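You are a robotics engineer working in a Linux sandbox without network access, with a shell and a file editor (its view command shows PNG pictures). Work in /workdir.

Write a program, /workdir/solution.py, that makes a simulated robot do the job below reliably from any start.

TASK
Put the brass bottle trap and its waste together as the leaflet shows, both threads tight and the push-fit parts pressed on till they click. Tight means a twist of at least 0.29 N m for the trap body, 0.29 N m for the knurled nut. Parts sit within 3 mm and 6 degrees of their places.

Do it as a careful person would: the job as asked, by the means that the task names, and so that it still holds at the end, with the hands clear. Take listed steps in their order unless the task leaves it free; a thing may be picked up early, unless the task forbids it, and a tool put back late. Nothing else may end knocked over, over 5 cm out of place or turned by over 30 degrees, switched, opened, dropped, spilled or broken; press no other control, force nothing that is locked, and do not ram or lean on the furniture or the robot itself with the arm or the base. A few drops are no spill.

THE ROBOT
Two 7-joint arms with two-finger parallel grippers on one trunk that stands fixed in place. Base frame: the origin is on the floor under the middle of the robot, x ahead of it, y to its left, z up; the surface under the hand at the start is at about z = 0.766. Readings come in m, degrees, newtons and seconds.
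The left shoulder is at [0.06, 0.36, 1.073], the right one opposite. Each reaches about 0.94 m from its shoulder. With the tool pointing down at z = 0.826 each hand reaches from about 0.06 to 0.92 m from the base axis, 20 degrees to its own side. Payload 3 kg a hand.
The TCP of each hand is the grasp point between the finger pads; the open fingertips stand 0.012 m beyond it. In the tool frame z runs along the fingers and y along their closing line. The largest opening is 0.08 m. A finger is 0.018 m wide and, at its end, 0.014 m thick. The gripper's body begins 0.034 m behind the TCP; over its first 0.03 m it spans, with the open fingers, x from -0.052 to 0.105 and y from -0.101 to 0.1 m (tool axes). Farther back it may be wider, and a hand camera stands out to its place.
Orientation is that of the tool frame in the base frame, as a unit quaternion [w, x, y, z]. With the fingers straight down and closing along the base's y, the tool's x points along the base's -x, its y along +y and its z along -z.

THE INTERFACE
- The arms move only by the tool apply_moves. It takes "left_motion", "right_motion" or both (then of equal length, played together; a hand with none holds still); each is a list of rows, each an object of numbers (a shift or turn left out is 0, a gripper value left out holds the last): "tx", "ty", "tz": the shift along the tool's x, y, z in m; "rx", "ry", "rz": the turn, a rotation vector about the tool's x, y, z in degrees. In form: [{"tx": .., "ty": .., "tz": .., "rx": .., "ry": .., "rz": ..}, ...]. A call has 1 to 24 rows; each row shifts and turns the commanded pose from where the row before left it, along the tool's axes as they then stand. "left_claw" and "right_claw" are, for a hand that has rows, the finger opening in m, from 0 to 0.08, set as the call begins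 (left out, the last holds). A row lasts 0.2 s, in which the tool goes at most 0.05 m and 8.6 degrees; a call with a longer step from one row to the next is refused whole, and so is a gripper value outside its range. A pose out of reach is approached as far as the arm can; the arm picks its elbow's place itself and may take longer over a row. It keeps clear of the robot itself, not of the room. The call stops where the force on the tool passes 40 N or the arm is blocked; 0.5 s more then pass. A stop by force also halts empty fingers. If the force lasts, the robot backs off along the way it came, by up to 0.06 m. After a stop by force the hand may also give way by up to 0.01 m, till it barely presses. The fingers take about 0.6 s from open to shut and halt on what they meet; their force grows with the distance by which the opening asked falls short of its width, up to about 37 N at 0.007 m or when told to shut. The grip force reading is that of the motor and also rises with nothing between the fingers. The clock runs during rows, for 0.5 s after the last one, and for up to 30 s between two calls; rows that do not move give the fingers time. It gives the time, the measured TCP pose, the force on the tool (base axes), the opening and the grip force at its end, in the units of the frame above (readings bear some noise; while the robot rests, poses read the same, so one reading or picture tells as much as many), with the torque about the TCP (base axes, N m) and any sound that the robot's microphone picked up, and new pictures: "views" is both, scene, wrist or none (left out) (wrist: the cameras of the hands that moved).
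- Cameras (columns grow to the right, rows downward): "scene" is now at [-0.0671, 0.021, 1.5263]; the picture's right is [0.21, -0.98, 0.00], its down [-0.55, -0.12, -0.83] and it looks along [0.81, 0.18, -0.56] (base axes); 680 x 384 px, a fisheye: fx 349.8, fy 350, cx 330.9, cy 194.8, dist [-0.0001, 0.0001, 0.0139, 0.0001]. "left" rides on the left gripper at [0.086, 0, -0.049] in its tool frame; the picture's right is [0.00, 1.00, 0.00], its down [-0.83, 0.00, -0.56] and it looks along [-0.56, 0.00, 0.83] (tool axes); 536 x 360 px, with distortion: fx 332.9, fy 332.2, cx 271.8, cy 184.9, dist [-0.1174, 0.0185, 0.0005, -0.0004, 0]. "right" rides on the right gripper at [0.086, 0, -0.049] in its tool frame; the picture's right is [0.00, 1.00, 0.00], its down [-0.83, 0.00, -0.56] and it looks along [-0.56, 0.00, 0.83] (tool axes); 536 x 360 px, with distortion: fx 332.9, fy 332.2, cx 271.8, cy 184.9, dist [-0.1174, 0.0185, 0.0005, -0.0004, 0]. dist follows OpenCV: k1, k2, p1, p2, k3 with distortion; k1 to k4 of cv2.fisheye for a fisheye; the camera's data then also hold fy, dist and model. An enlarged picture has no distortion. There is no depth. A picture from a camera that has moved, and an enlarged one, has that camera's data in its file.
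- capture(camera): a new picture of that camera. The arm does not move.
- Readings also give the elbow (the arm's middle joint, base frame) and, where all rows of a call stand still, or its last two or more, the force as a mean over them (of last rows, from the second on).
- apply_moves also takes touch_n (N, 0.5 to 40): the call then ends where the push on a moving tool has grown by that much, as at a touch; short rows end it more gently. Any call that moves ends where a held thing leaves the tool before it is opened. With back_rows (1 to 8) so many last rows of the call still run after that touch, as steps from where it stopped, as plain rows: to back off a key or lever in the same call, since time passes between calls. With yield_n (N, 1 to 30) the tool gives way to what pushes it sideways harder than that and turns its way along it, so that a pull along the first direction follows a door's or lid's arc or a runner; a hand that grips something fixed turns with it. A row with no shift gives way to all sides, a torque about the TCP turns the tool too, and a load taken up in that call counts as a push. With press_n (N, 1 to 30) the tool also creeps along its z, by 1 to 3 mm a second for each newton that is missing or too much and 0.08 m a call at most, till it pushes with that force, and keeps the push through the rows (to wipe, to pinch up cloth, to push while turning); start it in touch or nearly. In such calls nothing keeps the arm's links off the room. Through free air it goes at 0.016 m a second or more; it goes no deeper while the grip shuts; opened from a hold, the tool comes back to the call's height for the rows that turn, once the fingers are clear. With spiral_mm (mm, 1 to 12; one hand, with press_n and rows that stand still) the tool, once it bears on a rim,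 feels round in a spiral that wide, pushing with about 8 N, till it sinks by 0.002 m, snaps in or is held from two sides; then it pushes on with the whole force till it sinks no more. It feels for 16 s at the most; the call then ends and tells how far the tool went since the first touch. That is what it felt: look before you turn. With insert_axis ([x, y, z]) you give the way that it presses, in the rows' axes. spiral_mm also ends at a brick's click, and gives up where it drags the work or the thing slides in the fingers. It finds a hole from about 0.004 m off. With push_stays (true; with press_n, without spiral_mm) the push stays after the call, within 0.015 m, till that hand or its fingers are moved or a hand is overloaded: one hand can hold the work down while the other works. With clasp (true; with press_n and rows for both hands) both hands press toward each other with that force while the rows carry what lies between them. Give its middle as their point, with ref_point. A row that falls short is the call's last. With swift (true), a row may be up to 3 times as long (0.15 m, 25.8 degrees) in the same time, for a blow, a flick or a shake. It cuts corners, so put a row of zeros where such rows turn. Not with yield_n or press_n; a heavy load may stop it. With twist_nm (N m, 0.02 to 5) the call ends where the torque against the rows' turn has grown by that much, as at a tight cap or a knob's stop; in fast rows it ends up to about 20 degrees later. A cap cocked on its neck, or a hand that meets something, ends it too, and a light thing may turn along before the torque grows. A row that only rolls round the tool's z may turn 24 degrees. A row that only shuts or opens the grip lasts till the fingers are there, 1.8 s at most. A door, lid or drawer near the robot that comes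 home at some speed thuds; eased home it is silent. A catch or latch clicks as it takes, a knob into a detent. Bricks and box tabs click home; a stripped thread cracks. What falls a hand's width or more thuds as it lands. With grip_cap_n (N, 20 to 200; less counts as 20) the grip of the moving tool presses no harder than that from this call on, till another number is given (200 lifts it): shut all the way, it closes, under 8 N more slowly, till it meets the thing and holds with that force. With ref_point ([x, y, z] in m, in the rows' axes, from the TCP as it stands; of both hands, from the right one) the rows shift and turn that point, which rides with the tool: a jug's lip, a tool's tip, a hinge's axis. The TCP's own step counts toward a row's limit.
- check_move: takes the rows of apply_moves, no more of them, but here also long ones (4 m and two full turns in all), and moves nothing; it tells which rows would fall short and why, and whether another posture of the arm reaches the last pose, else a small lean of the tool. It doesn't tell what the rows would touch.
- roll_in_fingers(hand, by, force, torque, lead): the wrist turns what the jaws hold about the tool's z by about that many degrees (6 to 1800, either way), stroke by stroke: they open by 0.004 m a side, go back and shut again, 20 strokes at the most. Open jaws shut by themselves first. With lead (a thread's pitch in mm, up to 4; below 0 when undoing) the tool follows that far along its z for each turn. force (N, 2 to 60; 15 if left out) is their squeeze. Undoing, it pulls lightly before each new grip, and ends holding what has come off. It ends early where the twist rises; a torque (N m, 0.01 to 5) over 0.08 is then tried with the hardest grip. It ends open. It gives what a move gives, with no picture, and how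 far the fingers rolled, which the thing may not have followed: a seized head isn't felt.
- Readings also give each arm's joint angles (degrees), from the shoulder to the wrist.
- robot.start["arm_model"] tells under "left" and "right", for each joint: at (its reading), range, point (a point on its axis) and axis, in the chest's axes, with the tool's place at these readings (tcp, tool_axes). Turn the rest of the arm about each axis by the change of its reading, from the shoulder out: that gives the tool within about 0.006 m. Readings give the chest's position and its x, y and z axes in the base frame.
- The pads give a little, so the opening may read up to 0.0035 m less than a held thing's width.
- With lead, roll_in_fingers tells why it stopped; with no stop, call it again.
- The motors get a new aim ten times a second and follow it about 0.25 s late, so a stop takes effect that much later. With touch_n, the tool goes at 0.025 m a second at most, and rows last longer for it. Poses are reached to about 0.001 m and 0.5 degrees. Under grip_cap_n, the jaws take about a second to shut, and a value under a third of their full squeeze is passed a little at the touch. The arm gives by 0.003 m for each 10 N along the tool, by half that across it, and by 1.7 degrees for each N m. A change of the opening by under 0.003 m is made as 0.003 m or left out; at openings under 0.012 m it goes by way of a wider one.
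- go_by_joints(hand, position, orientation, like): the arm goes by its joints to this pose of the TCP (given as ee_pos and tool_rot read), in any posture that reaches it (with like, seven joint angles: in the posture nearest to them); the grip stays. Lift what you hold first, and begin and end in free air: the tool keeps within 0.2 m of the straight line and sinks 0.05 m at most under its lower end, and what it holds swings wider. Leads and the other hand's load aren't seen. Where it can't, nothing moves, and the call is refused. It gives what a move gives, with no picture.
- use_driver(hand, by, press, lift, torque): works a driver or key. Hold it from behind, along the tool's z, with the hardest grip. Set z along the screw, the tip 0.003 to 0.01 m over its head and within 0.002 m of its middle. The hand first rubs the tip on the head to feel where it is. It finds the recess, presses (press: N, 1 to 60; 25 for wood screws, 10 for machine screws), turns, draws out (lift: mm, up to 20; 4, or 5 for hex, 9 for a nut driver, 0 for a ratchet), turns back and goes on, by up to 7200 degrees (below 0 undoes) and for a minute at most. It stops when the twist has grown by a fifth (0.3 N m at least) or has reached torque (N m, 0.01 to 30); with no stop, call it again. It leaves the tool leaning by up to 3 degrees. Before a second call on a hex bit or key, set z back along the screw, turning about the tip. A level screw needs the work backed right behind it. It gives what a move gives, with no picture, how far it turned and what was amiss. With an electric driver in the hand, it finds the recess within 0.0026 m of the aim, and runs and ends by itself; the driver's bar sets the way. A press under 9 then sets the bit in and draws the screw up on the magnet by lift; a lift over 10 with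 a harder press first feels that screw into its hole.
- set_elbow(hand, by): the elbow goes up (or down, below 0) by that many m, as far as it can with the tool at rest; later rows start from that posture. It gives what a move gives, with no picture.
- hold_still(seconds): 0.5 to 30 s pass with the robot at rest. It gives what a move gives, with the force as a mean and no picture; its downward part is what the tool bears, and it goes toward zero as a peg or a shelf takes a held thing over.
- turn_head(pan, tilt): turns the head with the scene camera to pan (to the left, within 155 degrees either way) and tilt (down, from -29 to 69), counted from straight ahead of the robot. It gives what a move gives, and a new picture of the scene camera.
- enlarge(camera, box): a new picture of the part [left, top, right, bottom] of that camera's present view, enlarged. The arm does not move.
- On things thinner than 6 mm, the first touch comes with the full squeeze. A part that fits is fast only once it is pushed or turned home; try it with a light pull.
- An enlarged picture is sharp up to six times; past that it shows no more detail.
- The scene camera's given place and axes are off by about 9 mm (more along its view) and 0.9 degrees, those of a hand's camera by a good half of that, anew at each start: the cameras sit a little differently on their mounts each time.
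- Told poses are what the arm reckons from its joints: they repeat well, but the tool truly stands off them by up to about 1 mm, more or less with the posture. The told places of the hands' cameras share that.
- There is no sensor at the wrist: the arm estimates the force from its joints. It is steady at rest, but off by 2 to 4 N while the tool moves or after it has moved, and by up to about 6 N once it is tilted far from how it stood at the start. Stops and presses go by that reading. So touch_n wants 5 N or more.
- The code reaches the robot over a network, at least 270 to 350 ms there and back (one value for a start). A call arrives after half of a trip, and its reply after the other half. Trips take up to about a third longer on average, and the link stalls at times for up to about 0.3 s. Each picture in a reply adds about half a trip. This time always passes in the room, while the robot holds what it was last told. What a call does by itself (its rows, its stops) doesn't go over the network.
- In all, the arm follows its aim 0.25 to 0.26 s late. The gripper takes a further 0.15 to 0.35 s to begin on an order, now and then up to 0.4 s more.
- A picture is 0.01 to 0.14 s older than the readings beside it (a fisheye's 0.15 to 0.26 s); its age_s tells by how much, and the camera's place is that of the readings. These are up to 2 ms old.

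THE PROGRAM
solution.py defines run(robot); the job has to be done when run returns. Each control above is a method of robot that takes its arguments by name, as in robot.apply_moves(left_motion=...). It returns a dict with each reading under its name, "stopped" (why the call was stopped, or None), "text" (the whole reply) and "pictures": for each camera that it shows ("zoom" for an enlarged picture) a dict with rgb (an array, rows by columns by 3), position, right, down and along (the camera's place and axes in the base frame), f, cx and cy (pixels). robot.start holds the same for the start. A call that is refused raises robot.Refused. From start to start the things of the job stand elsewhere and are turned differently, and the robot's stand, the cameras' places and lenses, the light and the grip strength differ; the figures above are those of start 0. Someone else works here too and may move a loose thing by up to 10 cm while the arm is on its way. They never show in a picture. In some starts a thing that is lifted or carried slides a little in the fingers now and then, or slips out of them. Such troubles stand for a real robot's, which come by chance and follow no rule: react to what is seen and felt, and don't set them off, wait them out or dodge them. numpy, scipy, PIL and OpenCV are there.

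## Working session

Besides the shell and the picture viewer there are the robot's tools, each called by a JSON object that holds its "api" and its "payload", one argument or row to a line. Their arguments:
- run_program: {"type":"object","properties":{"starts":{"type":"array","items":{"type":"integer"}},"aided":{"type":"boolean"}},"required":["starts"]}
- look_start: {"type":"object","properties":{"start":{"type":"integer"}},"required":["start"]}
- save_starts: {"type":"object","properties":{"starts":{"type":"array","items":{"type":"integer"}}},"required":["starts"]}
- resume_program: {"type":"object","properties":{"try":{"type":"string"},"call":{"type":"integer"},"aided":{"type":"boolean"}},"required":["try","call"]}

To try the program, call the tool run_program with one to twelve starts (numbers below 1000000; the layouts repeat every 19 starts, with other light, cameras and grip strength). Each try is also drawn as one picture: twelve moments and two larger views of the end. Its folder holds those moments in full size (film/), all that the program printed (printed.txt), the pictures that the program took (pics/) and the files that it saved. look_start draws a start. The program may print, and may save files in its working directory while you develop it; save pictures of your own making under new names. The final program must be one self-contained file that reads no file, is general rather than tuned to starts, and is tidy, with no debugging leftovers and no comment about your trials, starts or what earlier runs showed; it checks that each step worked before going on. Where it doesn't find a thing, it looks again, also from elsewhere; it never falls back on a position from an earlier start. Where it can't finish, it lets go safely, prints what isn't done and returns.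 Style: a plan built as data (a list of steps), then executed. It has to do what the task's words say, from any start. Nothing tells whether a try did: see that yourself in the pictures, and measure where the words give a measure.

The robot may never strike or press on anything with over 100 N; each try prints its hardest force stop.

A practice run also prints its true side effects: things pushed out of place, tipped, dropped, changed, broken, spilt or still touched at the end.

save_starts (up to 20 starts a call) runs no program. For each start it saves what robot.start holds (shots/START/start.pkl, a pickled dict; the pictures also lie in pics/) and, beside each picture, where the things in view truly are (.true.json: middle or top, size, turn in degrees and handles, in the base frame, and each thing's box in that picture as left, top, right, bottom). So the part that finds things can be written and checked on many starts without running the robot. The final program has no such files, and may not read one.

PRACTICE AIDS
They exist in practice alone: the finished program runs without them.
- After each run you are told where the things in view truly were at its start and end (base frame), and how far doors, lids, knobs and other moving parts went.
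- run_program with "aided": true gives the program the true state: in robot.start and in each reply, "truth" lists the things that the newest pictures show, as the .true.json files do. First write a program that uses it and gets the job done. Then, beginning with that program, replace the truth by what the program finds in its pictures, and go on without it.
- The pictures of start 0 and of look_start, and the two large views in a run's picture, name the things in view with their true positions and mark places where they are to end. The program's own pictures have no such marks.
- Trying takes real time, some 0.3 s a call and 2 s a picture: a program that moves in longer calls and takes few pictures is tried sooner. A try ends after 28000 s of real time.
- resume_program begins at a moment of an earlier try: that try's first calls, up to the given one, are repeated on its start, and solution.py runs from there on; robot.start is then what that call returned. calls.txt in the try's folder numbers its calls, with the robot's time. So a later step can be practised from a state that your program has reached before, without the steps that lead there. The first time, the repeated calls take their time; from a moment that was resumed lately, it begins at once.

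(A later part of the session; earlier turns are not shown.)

```bash
cd /workdir; cat src/g_fit.py dev/hook.py
```

```text
def grip_on(part, pose, ground, yaw, tilt):
    """The tool's pose in the part's frame for a grip, or None if the pads would not get hold."""
    dip = FINGERTIP * np.cos(np.radians(tilt)) + 0.009 * abs(np.sin(np.radians(tilt)))
    grip = tool_pose(Z * max(part.pinch * MM, part.tips * MM + dip), yaw, tilt) @ shift(-Y * part.wall * MM)
    down = -(pose @ grip)[2, 2]
    if down < 0.5:
        return None
    tips = apply(pose @ grip, np.array([[-0.009, 0, FINGERTIP], [0.009, 0, FINGERTIP]]))
    grip = grip @ shift(-Z * max(0, ground + 1.2 * MM - tips[:, 2].min()) / down)
    contact = apply(inverse(grip), Z * part.pinch * MM)
    return grip if abs(contact[0]) < 0.007 and contact[2] < 0.011 else None


class Fitter(Bench):
    """Putting the parts on the trap."""

    def __init__(self, robot):
        super().__init__(robot)
        self.origin = None
        self.failed_grips = []

    def put_on(self, step):
        part, room = step.part, self.room
        if self.origin and not self.hand.load and part not in (*room.loose, *room.fitted):
            self.inspect(step)
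        if not self.hand.load and part not in room.fitted:
            self.take(step)
        if self.hand.load:
            self.insert(step)
        self.settle(step)
        self.origin, self.failed_grips = None, []

    def placings(self, step, held):
        """The ways to bring a held part down on the trap, from where the camera sees past it."""
        eye = (inverse(held) @ self.hand.mount)[:3, 3]
        sight = np.hypot(*eye[:2]) * HOVER / (HOVER + max(0, eye[2] / MM))
        aside = shift(-unit(eye * [1, 1, 0]) * max(0, step.part.shape.radius + 0.004 - sight))
        return [Option(0, [self.room.on_axis(step.mouth + HOVER, heading) @ aside @ inverse(held),
                           self.room.on_axis(step.mouth + 3, heading) @ inverse(held),
                           self.room.on_axis(step.release, heading) @ inverse(held)])
                for heading in (YAWS if step.heading is None else [step.heading])]

    def plan_grip(self, step):
        """Choose a hand that can both take the part and put it on. Gives its way in and the grip, or None."""
        part, room = step.part, self.room
        poses = [room.loose[part]]
        if part.reversible and lean_of(poses[0]) > 45:
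            poses.append(poses[0] @ turn(X * 180, part.shape.centre))
        ground = room.ground(part.middle(poses[0]))[2]
        snug = (part, *room.fitted) if ground + 0.03 < poses[0][2, 3] else (part,)
        best, limit = None, np.inf
        for tilt, pose in itertools.product((0,) if part.wall else TILTS, poses):
            grips = [grip_on(part, pose, ground, yaw, tilt) for yaw in range(0, 360, 5)]
            tools = [pose @ grip for grip in grips if grip is not None]
            options = [Option(abs(tilt) / 60 + self.grip_cost(pose, tool),
                              [tool @ shift(-Z * 0.08), tool @ shift(-Z * 0.03), tool, shift(Z * 0.04) @ tool])
                       for tool in tools]
            for hand in sorted(self.hands, key=lambda hand: hand is not self.hand):
                extra = 0 if hand is self.hand else 0.2
                taking = best_option(room, hand.arm, options, hand_balls(opening_for(part, 14)), snug, limit - extra)
                if taking is None:
                    continue
                grip = inverse(pose) @ taking.path[2]
                placing = best_option(room, hand.arm, self.placings(replace(step, heading=None), inverse(grip)),
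                                      hand_balls(opening_for(part, 10)), room.fitted, limit - extra - taking.cost)
                if placing:
                    best, limit = (hand, pose, taking, grip), taking.cost + placing.cost + extra
        if best is None:
            return None
        self.hand, room.loose[part] = best[:2]
        return best[2:]

    def grip_cost(self, pose, tool):
        """A good grip is from above, with level jaws, shows what lies under the part and is untried."""
        under = unit(apply(inverse(tool @ self.hand.mount) @ pose, -Z * HOVER * MM))
        return (((180 - lean_of(tool)) / 40) ** 2 + 20 * tool[2, 1] ** 2 + 1.5 * (abs(under[1]) > 0.43)
                + sum(abs(tool[:3, 1] @ other[:3, 1]) > 0.85 for other in self.failed_grips))

    def close_in(self, step):
        """Bring the open hand up to the part, looking at it from afar and from near. Gives the grip."""
        part, room = step.part, self.room
        for _ in range(6):
            if part not in room.loose:
                self.find(part)
            plan, pose = self.plan_grip(step), room.loose[part]
            if plan is None:
                self.look_down_on(apply(pose, Z * part.shape.height), 0.05, 0.14)
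                self.examine(part)
                continue
            (taking, grip), hand = plan, self.hand
            self.travel(taking)
            hand.open(opening_for(part, 14))
            seen = self.examine(part)
            if (seen is None or not agree(part, pose, seen, 0.015)
                    or room.hand_clearance((seen @ grip)[None], hand.balls(), (part, *room.fitted)) < -2 * MM):
                continue
            pose, tool = seen, seen @ grip
            hand.glide(tool @ shift(-Z * (0.026 + max(0, part.highest(pose) - tool[2, 3]))))
            seen = self.examine(part)
            if seen is not None and agree(part, pose, seen, 0.004):
                return grip
            hand.glide(tool @ shift(-Z * 0.08))
        raise Trouble("no hand gets at it")

    def take(self, step):
        part, room = step.part, self.room
        grip = self.close_in(step)
        hand, tool = self.hand, room.loose[part] @ grip
        self.failed_grips.append(tool)
        near = tool @ shift(-Z * np.linalg.norm((hand.pose - tool)[:3, 3]))
        hand.glide(near)
        if part.wall:
            self.dip_into_ring(part, tool)
        else:
            hand.feel(tool, 7, 0.004)
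        if np.linalg.norm((hand.measured - tool)[:3, 3]) > 0.003:
            hand.glide(near)
            raise Trouble("the fingers met something on their way down")
        width = hand.shut(20 if part.wall else 200) / MM
        if not part.width - 3.8 < width < part.width + 2:
            hand.open(opening_for(part, 14))
            hand.glide(near)
            raise Trouble(f"the fingers shut to {width:.1f} mm")
        self.origin = room.loose.pop(part), tool, hand.joints
        hand.load = part, shift(Z * (hand.measured - tool)[2, 3] * bool(part.wall)) @ inverse(grip)
        hand.glide(shift(Z * 0.03) @ hand.pose, 0.015)

    def dip_into_ring(self, part, tool):
        """Feel for the floor in a ring: the peg that centres it, or else the surface it lies on."""
        hand, ground = self.hand, self.room.ground(tool[:3, 3])[2]
        hand.feel(shift(-Z * 0.005) @ tool, 7, 0.004)
        if hand.measured[2, 3] - FINGERTIP < ground + 0.003:
            hand.glide(shift(Z * part.tips * MM) @ hand.measured)

    def line_up(self, step):
        """Hold the part over the trap, and measure both. Gives its pose at height 0 on the axis."""
        part, room, hand = step.part, self.room, self.hand
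        for _ in range(3):
            held = hand.load[1]
            self.travel(self.choose(self.placings(step, held), opening_for(part, 10), room.fitted, [hand]))
            tool, mouth = hand.measured, room.on_axis(step.mouth)[:3, 3]
            pose = tool @ held
            view = hand.look([mouth, pose[:3, 3], apply(pose, Z * part.shape.height)], 0.042)
            lever, blockers = part.middle(pose) - tool[:3, 3], hand.solids()[:6]
            likely = level(0.003) + [swing(tool[:3, axis], 3, lever) for axis in (0, 1)]
            possible = [slide(np.cross(Z, tool[:3, 1]), 0.008), slide(Z, 0.01), swing(tool[:3, 1], 20, lever)]
            hit = fit(view, part, pose, likely, blockers)
            slid = fit(view, part, pose, possible, blockers)[1]
            score, seen = better(hit, fit(view, part, slid, likely + [slide(Z, 0.002)], blockers))
            if score > 0.35:
                hand.load = part, inverse(tool) @ seen
            self.locate_trap(view, step.onto)
            if lean_of(hand.pose @ hand.load[1]) < 6:
                return room.heading_of(hand.pose @ hand.load[1])
        raise Trouble("it keeps shifting in the fingers")

    def insert(self, step):
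        """Lower the held part onto the trap and let go of it."""
        part, room, hand = step.part, self.room, self.hand
        self.sounds.clear()
        for attempt in range(3):
            heading = self.line_up(step)
            held = hand.load[1]
            over, down = (room.on_axis(height, heading) @ inverse(held)
                          for height in (step.mouth + 3, step.release - 3))
            hand.glide(over, 0.015)
            hand.feel(down, 6 if part.wall else 8, 0.001 if part.wall else 0.002)
            if attempt and not part.wall and room.height_of(hand.measured @ held) > step.mouth - 2.5:
                hand.play([hand.pose] * 3, press_n=10, spiral_mm=3, insert_axis=(hand.pose[:3, :3].T @ -Z).tolist())
                down = shift(Z * (down - hand.pose)[2, 3]) @ hand.pose
                hand.feel(down, 8)
            if part.wall or room.height_of(hand.measured @ held) < step.mouth - 2.5:
                break
            hand.glide(over)
        else:
            raise Trouble("it does not go on")
        if step.click:
            hand.glide(shift(-Z * 0.006) @ down, MM, touch_n=18)
        hand.open(opening_for(part, 9))
        room.fitted[part] = shift(Z * step.rest * MM) @ turn(Z * heading)
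        hand.glide(hand.pose @ shift(-Z * 0.06), 0.02)

    def inspect(self, step):
        """Look at a part on the trap from above, and note how it sits. Gives its pose, or None."""
        part, room = step.part, self.room
        seat = room.kit @ room.fitted[part] if part in room.fitted else room.on_axis(step.rest)
        top = apply(seat, Z * part.shape.height)
        centre, radius = (part.middle(seat) + top) / 2, part.shape.reach + 0.03
        camera = self.hand.measured @ self.hand.mount
        way = apply(inverse(camera), centre)
        if unit(way)[2] > 0.9 and way[2] < 0.23 and camera[2, 3] > top[2] + 0.03:
            view = self.hand.look(centre, radius)
        else:
            view = self.look_down_on(room.on_axis(max(step.mouth, room.height_of(shift(top))))[:3, 3], radius + 0.02)
        room.fitted[part] = inverse(room.kit) @ seat
        self.locate_trap(view, step.onto)
        seat = room.kit @ room.fitted.pop(part)
        blockers = self.hand.solids() + room.stack()
        turning = [swing(Z, 12)] if part.extras else []
        hit = fit(view, part, seat, [slide(Z, 0.0015)] + level(0.0005) + turning, blockers)
        starts = [shift(Z * rise * MM) @ seat @ turn(lean, part.shape.centre)
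                  for rise in np.arange(3, step.mouth - step.rest + 8, 8)
                  for lean in (0 * X, *(20 * circle(1, 0.8)))]
        blur = blurs_for(view, part, centre)[0]
        rough = [search(view, part, pose, [slide(Z, 0.004)] + leaning(8), blur, blockers) for pose in starts]
        for _, pose in sorted(rough, key=lambda hit: -hit[0])[:3]:
            hit = better(hit, fit(view, part, pose, [slide(Z, 0.002)] + level(0.002) + leaning(5), blockers))
        score, pose = hit
        skin = apply(pose, part.shape.skin(0.004))
        skin = skin[view.shows(skin) & unhidden(view, skin, part.solids(pose) + blockers)]
        if score < 0.4 or view.share(view.coloured(part.colour), skin) < 0.4:
            return None
        room.fitted[part] = shift(Z * step.rest * MM) @ turn(Z * room.heading_of(pose))
        return pose

    def settle(self, step):
        """Check that the part sits in its place and has clicked; press it down till it has."""
        part, room, felt_down = step.part, self.room, 0
        for presses in range(4):
            pose = self.inspect(step)
            if pose is None:
                raise Trouble("it is not seen on the trap")
            height, lean = room.height_of(pose) - step.rest, lean_of(pose)
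            seated = (abs(height) < 3 or felt_down) and lean < 4.5 or felt_down > 1
            clicked = any("snap" in sound or "click" in sound for sound in self.sounds)
            if seated and (clicked or not step.click or presses):
                return
            if presses < 3:
                felt_down += self.press(step, pose, presses)
        del room.fitted[part]
        room.loose[part] = pose
        raise Trouble("it does not go down to its seat")

    def press(self, step, pose, presses):
        """Press a part down with the fingertips, one on its higher side. Tells whether it is down."""
        part, room = step.part, self.room
        opening, ledge = part.ledge[0] * MM, step.rest + part.ledge[1]
        top = max(ledge, room.height_of(shift(Z * part.highest(pose)))) + 6
        high_side = heading_of(room.kit[:3, :3].T @ pose[:3, 2]) + 90 * presses
        options = []
        for yaw, tilt in itertools.product(YAWS, (0, 15, -15, -62, -75)):
            tool = tool_pose(0 * Z, yaw, tilt) @ shift([-0.009 * np.sign(tilt), 0, -FINGERTIP])
            above, down = room.on_axis(top) @ tool, room.on_axis(ledge + 1) @ tool
            options.append(Option(abs(tilt) / 15 + 2 * abs(np.cos(np.radians(yaw - high_side))),
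                                  [above @ shift(-Z * 0.04), above, down]))
        option = self.choose(options, opening, room.fitted)
        self.travel(option)
        hand, kit = self.hand, room.kit
        hand.open(opening)
        self.locate_trap(hand.look(part.middle(pose), part.shape.reach + 0.03), step.onto)
        away, above, down = (room.kit @ inverse(kit) @ tool for tool in option.path)
        hand.glide(above, 0.02)
        hand.glide(shift(-Z * 0.014) @ down, MM, touch_n=31 if step.click else 12)
        short = (hand.measured - down)[2, 3] / MM + 1
        hand.glide(above, 0.02)
        hand.glide(away @ shift(-Z * 0.02))
        return abs(short) < 1.6

    def recover(self):
        """After trouble: put down what is held where it came from, and clear the hand."""
        hand = self.hand
        if hand.load:
            part, (pose, tool, joints) = hand.load[0], self.origin
            self.travel(Option(0, [shift(Z * 0.04) @ tool], joints))
            hand.feel(shift(-Z * 0.003) @ tool, 7)
            hand.open(opening_for(part, 9))
            self.room.loose[part] = pose
            hand.glide(hand.pose @ shift(-Z * 0.06))


def opening_for(part, play):
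    return min(0.08, (part.width + play) * MM)



# ================================================================ development hook
import time as _time, pickle as _pickle, traceback as _tb
np.set_printoptions(precision=2, suppress=True, linewidth=250)
_LOG = open("log.txt", "w"); _S = dict(n=0, clock=0, truth=[], pic=0, views=[], p=None)
def _log(*a): print("%4d %5.0f" % (_S["n"], _S["clock"]), *a, file=_LOG, flush=True)
_NAMES = {"bottle": "trap bottle", "flange": "waste flange", "dome": "waste dome"}
def _truth(part):
    for t in _S["truth"] or []:
        if t["name"] == _NAMES.get(part.name, part.name): return "TRUE %s yaw %s tilt %s z %s" % (t["centre"], t["yaw"], t["tilt"], t["foot_top_z"])
    return ""
def _pose(part, T):
    return "None" if T is None else "mid %s lean %.1f head %.1f foot %.1f" % ((part.middle(T) * 1e3), lean_of(T), heading_of(T[:3, 0]), T[2, 3] * 1e3)
class _Proxy:
    def __init__(s, r): s.r = r; s.start = r.start; s.Refused = r.Refused
    def __getattr__(s, name):
        f = getattr(s.r, name)
        def call(**k):
            if _S["clock"] > _LIMIT: raise _Over()
            try: rep = f(**k)
            except s.r.Refused as e:
                _log("REFUSED", name, str(e)[:300]); raise
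            _S["n"] += 1; _S["clock"] = rep.get("clock", _S["clock"])
            if rep.get("truth"): _S["truth"] = rep["truth"]
            h = k.get("hand") or ("left" if "left_motion" in k else "right" if "right_motion" in k else None)
            if h:
                extra = [l for l in rep["text"].split("\n") if not l.startswith(("left_", "right_", "clock", "chest", "head ", "left joints allow", "right joints allow", "stops so far", "stopped in"))]
                T = shift(rep[h + "_ee_pos"]); T[:3, :3] = Rotation.from_quat(np.roll(rep[h + "_tool_rot"], -1)).as_matrix()
                _log("   ", name[:5], h[0], len(k.get(h + "_motion", [])), {a.replace(h, ""): (round(b, 4) if isinstance(b, float) else b) for a, b in k.items() if not isinstance(b, list) and a != "hand"} or "",
                     T[:3, 3] * 1e3, "y%.1f l%.1f" % (wrapped(heading_of(T[:3, 1]) - 90), 180 - lean_of(T)), "F", rep[h + "_wrist_force"], "M", rep[h + "_moment"], "w%.1f" % (rep[h + "_gripper_width"] * 1e3),
                     "q", np.round(rep[h + "_joint angles"]).astype(int), (rep["stopped"] or "")[:70], extra or "")
            return rep
        return call
_fits = []
_fit0 = fit
def fit(view, part, pose, freedoms, blockers=()):
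    hit = _fit0(view, part, pose, freedoms, blockers); _fits.append((view, part, hit[0], hit[1], list(blockers))); return hit
_look0 = Camera.look
def _look(s, *a):
    v = _look0(s, *a); v.n = _S["n"]; v.cam = s.name; _S["view"] = v; return v
Camera.look = _look
def _draw(tag, view, items):
    im = cv2.resize(view.rgb, None, fx=2, fy=2, interpolation=cv2.INTER_CUBIC)
    for part, T, bl in items:
        for u in view.project(outline(view, part, T, bl, 5)[0]): cv2.circle(im, (int((2 * u[0] + .5) * 8), int((2 * u[1] + .5) * 8)), 8, (255, 0, 255), -1, cv2.LINE_AA, shift=3)
    cv2.putText(im, "%d %s" % (view.n, tag), (5, 24), 0, .8, (0, 255, 0), 2); cv2.imwrite("v%04d_%s.jpg" % (view.n, tag.split()[0]), im[..., ::-1], [1, 85])
def _keep(kind, view, **k):
    view.maps = {}; v = {a: b for a, b in view.__dict__.items()}; _pickle.dump(dict(kind=kind, view=v, truth=_S["truth"], **k), open("k%04d_%s.pkl" % (view.n, kind), "wb"))
def _state(p):
    h = p.hand
    return dict(kit=p.room.kit.copy(), fitted={a.name: b for a, b in p.room.fitted.items()}, loose={a.name: b for a, b in p.room.loose.items()}, tool=h.measured, width=float(h.reading("gripper_width")), load=h.load and (h.load[0].name, h.load[1]))
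def _wrap(cls, name, after):
    f = getattr(cls, name)
    def g(s, *a, **k):
        i = len(_fits); st = _state(s) if s.room else None
        try: r = f(s, *a, **k)
        except Trouble as e:
            _log(name, "TROUBLE", e)
            if name == "line_up": after(s, a, None, _fits[i:], st)
            raise
        after(s, a, r, _fits[i:], st); return r
    setattr(cls, name, g)
def _sc(fs, part): return " ".join("%.2f" % f[2] for f in fs if f[1] is part)
def _a_examine(s, a, r, fs, st):
    _log("EXAMINE", a[0].name, _sc(fs, a[0]), _pose(a[0], r), _truth(a[0])); _draw("examine " + a[0].name, _S["view"], [(a[0], fs[-1][3] if r is None else r, fs[-1][4])]); _keep("examine", _S["view"], part=a[0].name, state=st, result=r)
def _a_locate(s, a, r, fs, st): _log("LOCATE", a[1].name, "%.2f" % fs[-1][2], "kit", s.room.kit[:3, 3] * 1e3, "moved", (s.room.kit - st["kit"])[:2, 3] * 1e3, "fine", (s.room.pose_of(a[1]) - fs[-1][3])[:2, 3] * 1e3, _truth(a[1])); _S["loc"] = (fs[-1][1], s.room.pose_of(a[1]), fs[-1][4])
def _a_line(s, a, r, fs, st):
    part, h = a[0].part, s.hand
    if h.load and fs:
        d = (h.measured @ h.load[1]); e = h.measured @ st["load"][1]
        _log("LINEUP", part.name, _sc(fs, part), "in-hand change", (part.middle(d) - part.middle(e)) * 1e3, "foot", (d - e)[:3, 3] * 1e3, rotation_of(d @ inverse(e)), _pose(part, d), _truth(part))
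        _draw("lineup " + part.name, _S["view"], [(part, d, h.solids()[:6]), _S["loc"]]); _keep("lineup", _S["view"], part=part.name, state=st, after=_state(s))
def _a_inspect(s, a, r, fs, st):
    part = a[0].part; _log("INSPECT", part.name, _sc(fs, part), _pose(part, r), "height %.1f" % s.room.height_of(r) if r is not None else "", _truth(part))
    _draw("inspect " + part.name, _S["view"], [(part, fs[-1][3] if r is None else r, fs[-1][4]), _S["loc"]]); _keep("inspect", _S["view"], part=part.name, state=st, after=_state(s), result=r)
def _a_survey(s, a, r, fs, st):
    for part in a[1]: _log("SURVEY", part.name, _pose(part, s.room.loose.get(part)))
    for v in a[0]: _draw("survey", v, [(p, T, []) for p, T in s.room.loose.items()]); _keep("survey", v, state=st)
def _a_cal(s, a, r, fs, st): _log("CAL", a[0].side, _sc(fs, BOTTLE), "kit", s.room.kit[:3, 3] * 1e3, "%.2f" % heading_of(s.room.kit[:3, 0]), a[0].camera.correction[:3, 3] * 1e3, rotation_of(a[0].camera.correction), _truth(BOTTLE))
_wrap(Bench, "examine", _a_examine); _wrap(Bench, "locate_trap", _a_locate); _wrap(Fitter, "line_up", _a_line); _wrap(Fitter, "inspect", _a_inspect); _wrap(Bench, "survey", _a_survey); _wrap(Bench, "calibrate_from", _a_cal)
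_wrap(Bench, "touch_bottle", lambda s, a, r, fs, st: _log("TOUCH lift %.1f" % (r * 1e3)))
_wrap(Plumber, "let_go_and_weigh", lambda s, a, r, fs, st: _log("TWIST %.2f turned %.1f" % (r, s.turned[a[0]]), _truth(a[0])))
_wrap(Fitter, "press", lambda s, a, r, fs, st: _log("PRESSED", a[0].part.name, r))
_attempt0 = attempt
_UNTIL = None
_RESUME = None
_LIMIT = 1150
class _Over(BaseException): pass
def _load(p):
    d = _pickle.load(open("/workdir/runs/%s/step%02d.pkl" % _RESUME, "rb")); st = d["state"]; P = {q.name: q for q in [BOTTLE] + LOOSE_PARTS}
    p.room = Room(st["kit"]); p.room.fitted = {P[a]: b for a, b in st["fitted"].items()}; p.room.loose = {P[a]: b for a, b in st["loose"].items()}
    for i, h in enumerate(p.hands):
        h.camera.correction, h.pose, h.opening, h.reply = d["corr"][i], d["pose"][i], d["opening"][i], p.robot.r.start
        if h.side == d["side"]: p.hand = h
    p.head_pose, p.turned = d["head"], {P[a]: b for a, b in d["turned"].items()}; _S["n"] = d["n"]
def attempt(p, step):
    if _RESUME and PLAN.index(step) < _RESUME[1]: return True
    if _RESUME and PLAN.index(step) == _RESUME[1] and p.room is None: _load(p)
    if _UNTIL is not None and step is not PLAN[-1] and PLAN.index(step) >= _UNTIL: return False
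    _log("=====", PLAN.index(step), step.words, "cpu %.0f" % _time.process_time(), "real %.0f" % (_time.time() - _T0))
    if p.room:
        _pickle.dump(dict(state=_state(p), corr=[h.camera.correction for h in p.hands], grey=[h.camera.grey for h in p.hands] + [p.head.grey], pose=[h.pose for h in p.hands], opening=[h.opening for h in p.hands], side=p.hand.side, head=p.head_pose, turned={a.name: b for a, b in p.turned.items()}, n=_S["n"]), open("step%02d.pkl" % PLAN.index(step), "wb"))
    try: return _attempt0(p, step)
    except Exception:
        _log(_tb.format_exc()); print(_tb.format_exc()[-600:]); return False
_run0 = run
def run(robot):
    r = _Proxy(robot)
    if _RESUME: r.start = _pickle.load(open("/workdir/runs/%s/start.pkl" % _RESUME[0], "rb"))
    _pickle.dump(dict(r.start), open("start.pkl", "wb"))
    try: _run0(r)
    except _Over: print("DEV TIME LIMIT")
    _log("END", "cpu %.0f" % _time.process_time(), "real %.0f" % (_time.time() - _T0))
_T0 = _time.time()

_print0 = print
def print(*a, **k):
    if "file" not in k: _log("PRINT", *a)
    _print0(*a, **k)
```

```bash
cd /workdir; cat dev/f.sh dev/lg.sh; for r in 0 1 2 3 9 12; do echo "--- $r"; grep -E "=====|PRINT|TROUBLE|END" runs/018_start$r/log.txt | cut -c1-170; done
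```

```text
#!/bin/bash
# f.sh run from to [width]: compact log without joints
awk -v a=$2 -v b=$3 '$1>=a && $1<=b' /workdir/runs/$1/log.txt | sed -e "s/  */ /g" -e "s/stopped in row [0-9]* ([a-z]* hand): the //" -e "s/force on the tool changed by as much[^[]*/TOUCH /" -e "s/'//g" -e 's/\[ /[/g' -e 's/, / /g' -e 's/ M \[[^]]*\]//' -e 's/q \[[^]]*\]//' -e 's/grip_cap_n/cap/' -e 's/ apply / /' -e 's/^ //' | cut -c1-${4:-200}
#!/bin/bash
# lg.sh run from to : compact log lines between call numbers
awk -v a=$2 -v b=$3 '$1>=a && $1<=b' /workdir/runs/$1/log.txt | sed -e "s/  */ /g" -e "s/stopped in row [0-9]* ([a-z]* hand): the //" -e "s/force on the tool changed.*\?\[/TOUCH [/" -e "s/'//g" -e 's/\[ /[/g' -e 's/, / /g' | cut -c1-${4:-190}
--- 0
   0     0 ===== 0 find the bottle cpu 1 real 0
   4     7 ===== 1 measure the bottle's place cpu 17 real 51
  26    76 ===== 2 find the parts cpu 30 real 138
  33    82 ===== 3 put the black seal on the bottle cpu 162 real 557
  52   148 ===== 4 put the trap body on the bottle cpu 173 real 686
  61   183 PRINT Trying to put the trap body on the bottle: it slipped out of the fingers
  87   267 ===== 5 screw the trap body tight cpu 328 real 1020
 137   378 ===== 6 put the inlet tube on the trap body cpu 337 real 1313
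 168   455 ===== 7 put the blue washer on the inlet tube cpu 363 real 1480
 186   510 ===== 8 put the knurled nut on the inlet tube cpu 392 real 1610
 205   570 ===== 9 screw the knurled nut tight cpu 422 real 1731
 273   754 PRINT Trying to screw the knurled nut tight: it is not screwed home
 284   790 PRINT Trying to screw the knurled nut tight: it is not screwed home
 295   825 ===== 10 put the waste body on the inlet tube till it clicks cpu 487 real 2393
 324   910 ===== 11 put the white seal on the waste body cpu 525 real 2572
 343   957 PRINT Trying to put the white seal on the waste body: it is not seen on the trap
 383  1071 PRINT Trying to put the white seal on the waste body: it is nowhere to be seen
 386  1075 PRINT Trying to put the white seal on the waste body: it is not seen on the trap
 405  1143 PRINT Trying to put the white seal on the waste body: it is nowhere to be seen
 408  1147 PRINT Trying to put the white seal on the waste body: it is not seen on the trap
 408  1147 ===== 15 take the hands clear cpu 629 real 3007
 409  1166 PRINT Not done: put the white seal on the waste body; put the flange on the waste body till it clicks; put the hair catcher on the flange; put the dome on the 
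 409  1166 END cpu 629 real 3019
--- 1
   0     0 ===== 0 find the bottle cpu 1 real 0
   4     6 ===== 1 measure the bottle's place cpu 19 real 53
  26    74 ===== 2 find the parts cpu 31 real 140
  33    80 ===== 3 put the black seal on the bottle cpu 156 real 540
  51   141 ===== 4 put the trap body on the bottle cpu 167 real 645
  70   188 ===== 5 screw the trap body tight cpu 187 real 754
 130   314 ===== 6 put the inlet tube on the trap body cpu 198 real 1079
 166   407 ===== 7 put the blue washer on the inlet tube cpu 236 real 1276
 194   489 ===== 8 put the knurled nut on the inlet tube cpu 278 real 1450
 199   521 PRINT Trying to put the knurled nut on the inlet tube: the right hand was stopped: stopped in row 2 (right hand): the force on the tool passed its limit at 40 
 216   560 ===== 9 screw the knurled nut tight cpu 314 real 1596
 299   771 ===== 10 put the waste body on the inlet tube till it clicks cpu 341 real 2165
 327   853 ===== 11 put the white seal on the waste body cpu 378 real 2349
 346   898 PRINT Trying to put the white seal on the waste body: it is not seen on the trap
 365   952 PRINT Trying to put the white seal on the waste body: it is nowhere to be seen
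 368   956 PRINT Trying to put the white seal on the waste body: it is not seen on the trap
 387  1016 PRINT Trying to put the white seal on the waste body: it is nowhere to be seen
 390  1020 PRINT Trying to put the white seal on the waste body: it is not seen on the trap
 390  1020 ===== 15 take the hands clear cpu 453 real 2693
 391  1035 PRINT Not done: put the white seal on the waste body; put the flange on the waste body till it clicks; put the hair catcher on the flange; put the dome on the 
 391  1035 END cpu 453 real 2700
--- 2
   0     0 ===== 0 find the bottle cpu 1 real 0
   4     6 ===== 1 measure the bottle's place cpu 13 real 34
  26    70 ===== 2 find the parts cpu 25 real 118
  33    76 ===== 3 put the black seal on the bottle cpu 158 real 535
  59   159 ===== 4 put the trap body on the bottle cpu 175 real 690
  81   223 ===== 5 screw the trap body tight cpu 210 real 818
 146   359 ===== 6 put the inlet tube on the trap body cpu 221 real 1162
 171   433 PRINT Trying to put the inlet tube on the trap body: the right hand was stopped: stopped in row 3 (right hand): it sank and bears again, or is held from two si
 203   516 PRINT Trying to put the inlet tube on the trap body: the right hand was stopped: stopped in row 3 (right hand): it sank and bears again, or is held from two si
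 235   598 PRINT Trying to put the inlet tube on the trap body: the right hand was stopped: stopped in row 3 (right hand): it sank and bears again, or is held from two si
 272   693 ===== 7 put the blue washer on the inlet tube cpu 304 real 1930
 290   750 ===== 8 put the knurled nut on the inlet tube cpu 335 real 2041
 309   813 ===== 9 screw the knurled nut tight cpu 364 real 2143
 392  1024 ===== 10 put the waste body on the inlet tube till it clicks cpu 391 real 2691
 421  1115 ===== 11 put the white seal on the waste body cpu 435 real 2885
 433  1150 PRINT DEV TIME LIMIT
 433  1150 END cpu 445 real 2938
--- 3
   0     0 ===== 0 find the bottle cpu 1 real 0
   4     6 ===== 1 measure the bottle's place cpu 16 real 47
  26    71 ===== 2 find the parts cpu 28 real 129
  33    77 ===== 3 put the black seal on the bottle cpu 154 real 510
  51   140 ===== 4 put the trap body on the bottle cpu 164 real 611
  68   188 ===== 5 screw the trap body tight cpu 191 real 724
 108   283 ===== 6 put the inlet tube on the trap body cpu 201 real 975
 155   418 ===== 7 put the blue washer on the inlet tube cpu 270 real 1244
 183   504 ===== 8 put the knurled nut on the inlet tube cpu 315 real 1437
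 209   594 ===== 9 screw the knurled nut tight cpu 362 real 1625
 292   792 ===== 10 put the waste body on the inlet tube till it clicks cpu 381 real 2154
 320   868 ===== 11 put the white seal on the waste body cpu 414 real 2333
 339   913 PRINT Trying to put the white seal on the waste body: it is not seen on the trap
 380  1021 PRINT Trying to put the white seal on the waste body: there is no clear way
 380  1021 PRINT Trying to put the white seal on the waste body: there is no clear way
 380  1021 PRINT Trying to put the white seal on the waste body: there is no clear way
 380  1021 PRINT Trying to put the white seal on the waste body: there is no clear way
 380  1021 ===== 15 take the hands clear cpu 481 real 2642
 380  1021 PRINT Not done: put the white seal on the waste body; put the flange on the waste body till it clicks; put the hair catcher on the flange; put the dome on the 
 380  1021 END cpu 481 real 2642
--- 9
   0     0 ===== 0 find the bottle cpu 1 real 0
   4     7 ===== 1 measure the bottle's place cpu 18 real 53
  26    77 ===== 2 find the parts cpu 30 real 143
  33    84 ===== 3 put the black seal on the bottle cpu 166 real 566
  51   147 ===== 4 put the trap body on the bottle cpu 177 real 676
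  70   211 ===== 5 screw the trap body tight cpu 217 real 808
 135   347 ===== 6 put the inlet tube on the trap body cpu 229 real 1175
 176   468 ===== 7 put the blue washer on the inlet tube cpu 287 real 1419
 204   547 ===== 8 put the knurled nut on the inlet tube cpu 326 real 1594
 223   609 ===== 9 screw the knurled nut tight cpu 357 real 1716
 302   808 ===== 10 put the waste body on the inlet tube till it clicks cpu 386 real 2262
 330   890 ===== 11 put the white seal on the waste body cpu 424 real 2442
 348   936 ===== 12 put the flange on the waste body till it clicks cpu 441 real 2541
 376  1010 PRINT Trying to put the flange on the waste body till it clicks: it is not seen on the trap
 409  1158 PRINT DEV TIME LIMIT
 409  1158 END cpu 565 real 2963
--- 12
   0     0 ===== 0 find the bottle cpu 2 real 0
   4     6 ===== 1 measure the bottle's place cpu 17 real 38
  26    74 ===== 2 find the parts cpu 29 real 120
  33    81 ===== 3 put the black seal on the bottle cpu 169 real 548
  51   144 ===== 4 put the trap body on the bottle cpu 180 real 662
  69   194 ===== 5 screw the trap body tight cpu 203 real 765
 109   290 ===== 6 put the inlet tube on the trap body cpu 213 real 1026
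 142   413 PRINT Trying to put the inlet tube on the trap body: no hand gets at it
 197   574 ===== 7 put the blue washer on the inlet tube cpu 384 real 1574
 215   625 ===== 8 put the knurled nut on the inlet tube cpu 411 real 1679
 241   712 ===== 9 screw the knurled nut tight cpu 459 real 1853
 321   917 ===== 10 put the waste body on the inlet tube till it clicks cpu 498 real 2406
 351  1010 ===== 11 put the white seal on the waste body cpu 539 real 2590
 367  1053 PRINT Trying to put the white seal on the waste body: it slipped out of the fingers
 369  1053 ===== 12 put the flange on the waste body till it clicks cpu 566 real 2685
 398  1136 ===== 13 put the hair catcher on the flange cpu 594 real 2846
 399  1167 PRINT DEV TIME LIMIT
 399  1167 END cpu 616 real 2891
```

```bash
cd /workdir; dev/f.sh 018_start1 186 217 260; echo; dev/lg.sh 018_start1 194 200 400
```

```text
186 476 go_by l 0 [581.2 118.6 1060.3] y90.5 l62.1 F [-3.1 -1.4 0.9] w49.0  
187 477 l 3 [581.2 118.2 959.9] y90.3 l62.1 F [-3.3 -1.3 0.5] w49.0  
188 478 l 1 {_claw: 0.0334} [581.2 118.3 959.9] y90.4 l62.0 F [-3.3 -1.7 0.1] w33.1  
189 478 LOCATE inlet tube 0.62 kit [581.46 75.57 774.9 ] moved [-0.02 -0.79] fine [0.23 -0.1 ] TRUE [0.583 0.075 0.923] yaw 10.0 tilt 0 z [0.868 0.978]
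190 482 l 3 [581.4 82. 941.3] y90.4 l62.0 F [-1.5 -0.6 1.4] w33.1  
191 486 l 23 {touch_n: 12} [581.7 81.8 932.3] y90.4 l62.3 F [-1.4 0.8 2.6] w33.1  force on the tool changed by as muc 
192 487 l 1 [581.7 82.4 941.1] y90.4 l61.8 F [-1.5 0.1 0.5] w33.1  
193 489 l 2 [580.8 135.5 969.3] y90.5 l61.8 F [-1.4 -2.0 0.1] w33.1  
193 489 PRESSED blue washer True
194 489 LOCATE inlet tube 0.63 kit [581.56 75.74 774.9 ] moved [0.11 0.17] fine [0.41 0.02] TRUE [0.583 0.075 0.923] yaw 12.0 tilt 0 z [0.868 0.978]
194 489 INSPECT blue washer 0.75 0.75 0.76 0.75 mid [580.74 77.81 920.3 ] lean 0.0 head -109.8 foot 916.8 height 141.9 TRUE [0.583 0.075 0.915] yaw 159.0 tilt 0 z [0.912 0.919]
194 489 ===== 8 put the knurled nut on the inlet tube cpu 278 real 1450
195 513 go_by l 0 [330. 430.5 1080.3] y-0.1 l0.3 F [-0.5 -1.4 -0.1] w33.1  
196 517 go_by r 0 [614.9 -114.2 870.5] y14.8 l0.2 F [-0.1 -0.6 0.6] w80.0  
197 519 r 1 {_claw: 0.0634} [614.9 -114.7 870.6] y14.8 l0.2 F [-0.2 -0.7 0.6] w63.1  
198 519 EXAMINE knurled nut 0.63 0.66 mid [619.6 -114.4 784.4] lean 0.0 head 0.0 foot 774.9 TRUE [0.619 -0.115 0.784] yaw -89.0 tilt 0 z [0.775 0.794]
199 521 r 2 [616.2 -113.9 845.2] y14.8 l0.0 F [0.9 0.1 1.2] w63.1  force on the tool passed its limit 
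199 521 PRINT Trying to put the knurled nut on the inlet tube: the right hand was stopped: force on the tool passed its limit at 40 N (the readings are from after the stop); the commanded pose is now the measured one
200 531 go_by r 0 [619.7 -114. 870. ] y14.8 l0.2 F [-0.3 0.8 0.8] w63.1  
201 531 EXAMINE knurled nut 0.68 0.73 mid [619.73 -114.44 784.4 ] lean 0.0 head 0.0 foot 774.9 TRUE [0.619 -0.115 0.784] yaw -89.0 tilt 0 z [0.775 0.794]
202 533 r 2 [619.6 -114.8 819.2] y14.8 l0.2 F [0.1 -0.4 3.0] w63.1  
203 533 EXAMINE knurled nut 0.68 0.71 mid [619.11 -114.37 784.4 ] lean 0.0 head 0.0 foot 774.9 TRUE [0.619 -0.115 0.784] yaw -89.0 tilt 0 z [0.775 0.794]
204 536 r 1 [619.7 -114.7 819.6] y14.8 l0.2 F [0.0 -0.2 2.9] w63.1  
205 538 r 8 {touch_n: 7} [619. -114.9 790.4] y14.8 l0.2 F [0.8 0.6 0.5] w63.1  
206 540 r 1 {cap: 200 _claw: 0.0} [619. -115. 790.5] y14.8 l0.2 F [0.9 0.7 1.1] w49.6  
207 542 r 3 [619. -114. 820.] y14.8 l0.2 F [-0.3 -0.7 1.3] w49.6  
208 546 r 6 [618.8 -114.9 1020.8] y14.8 l0.2 F [1.4 1.5 0.0] w49.6  
209 548 go_by r 0 [581.4 76. 1020.4] y65.3 l0.3 F [-1.1 -1.3 -0.4] w49.6  
210 549 r 1 [581.4 75.7 1012.1] y65.1 l0.3 F [-0.8 -1.2 1.4] w49.6  
211 549 LOCATE inlet tube 0.71 kit [582.91 75.55 774.9 ] moved [1.35 -0.2 ] fine [0. -0.2] TRUE [0.583 0.075 0.923] yaw 12.0 tilt 0 z [0.868 0.978]
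211 549 LINEUP knurled nut 0.66 0.61 0.66 in-hand change [-0.13 0.52 -0. ] foot [-0.02 0.68 0. ] [1. -0.69 0.02] mid [581.27 76.19 1006.1 ] lean 1.0 head 50.1 foot 996.6 TRUE [0.582 0.076 1.006] yaw -39.0 tilt 0 z [0.996 1.016]
212 553 r 3 [583.1 74.6 980.9] y65.1 l1.2 F [0.3 0.3 2.4] w49.6  
213 557 r 15 {touch_n: 8} [583. 74.9 951.5] y65.1 l1.2 F [-0.4 1.5 1.6] w49.6  
214 558 r 1 {_claw: 0.0584} [583.1 75. 951.8] y65.1 l1.2 F [-0.4 1.4 2.6] w58.5  
215 560 r 3 [583.5 76.2 1011.3] y65.1 l1.2 F [1.9 0.6 0.3] w58.5  
216 560 LOCATE inlet tube 0.64 kit [583.04 75.6 774.9 ] moved [0.12 0.05] fine [-0.02 -0.22] TRUE [0.583 0.075 0.923] yaw 12.0 tilt 0 z [0.868 0.978]
216 560 INSPECT knurled nut 0.68 0.68 0.69 0.69 mid [582.81 75.65 917.99] lean 0.0 head 50.2 foot 908.5 height 133.6 TRUE [0.583 0.075 0.918] yaw -39.0 tilt 0 z [0.909 0.928]
216 560 ===== 9 screw the knurled nut tight cpu 314 real 1596
217 593 go_by r 0 [329.8 -430.3 1080.5] y0.2 l0.2 F [0.2 1.2 1.6] w58.5  

 194 489 LOCATE inlet tube 0.63 kit [581.56 75.74 774.9 ] moved [0.11 0.17] fine [0.41 0.02] TRUE [0.583 0.075 0.923] yaw 12.0 tilt 0 z [0.868 0.978]
 194 489 INSPECT blue washer 0.75 0.75 0.76 0.75 mid [580.74 77.81 920.3 ] lean 0.0 head -109.8 foot 916.8 height 141.9 TRUE [0.583 0.075 0.915] yaw 159.0 tilt 0 z [0.912 0.919]
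 194 489 ===== 8 put the knurled nut on the inlet tube cpu 278 real 1450
 195 513 go_by l 0 [330. 430.5 1080.3] y-0.1 l0.3 F [-0.5 -1.4 -0.1] M [0.05 -0.09 0.11] w33.1 q [-3 -53 -10 161 -8 72 -7] 
 196 517 go_by r 0 [614.9 -114.2 870.5] y14.8 l0.2 F [-0.1 -0.6 0.6] M [0.07 -0.13 0.02] w80.0 q [30 26 -6 115 5 40 6] 
 197 519 apply r 1 {_claw: 0.0634} [614.9 -114.7 870.6] y14.8 l0.2 F [-0.2 -0.7 0.6] M [0.07 -0.14 0.02] w63.1 q [30 26 -6 115 5 40 6] 
 198 519 EXAMINE knurled nut 0.63 0.66 mid [619.6 -114.4 784.4] lean 0.0 head 0.0 foot 774.9 TRUE [0.619 -0.115 0.784] yaw -89.0 tilt 0 z [0.775 0.794]
 199 521 apply r 2 [616.2 -113.9 845.2] y14.8 l0.0 F [0.9 0.1 1.2] M [-0.05 0.17 -0.01] w63.1 q [30 29 -6 114 5 37 6] force on the tool passed its limit 
 199 521 PRINT Trying to put the knurled nut on the inlet tube: the right hand was stopped: force on the tool passed its limit at 40 N (the readings are from after the stop); the commanded pose is now the measured one
 200 531 go_by r 0 [619.7 -114. 870. ] y14.8 l0.2 F [-0.3 0.8 0.8] M [-0.05 -0.02 -0.11] w63.1 q [30 26 -6 114 5 40 6] 
```

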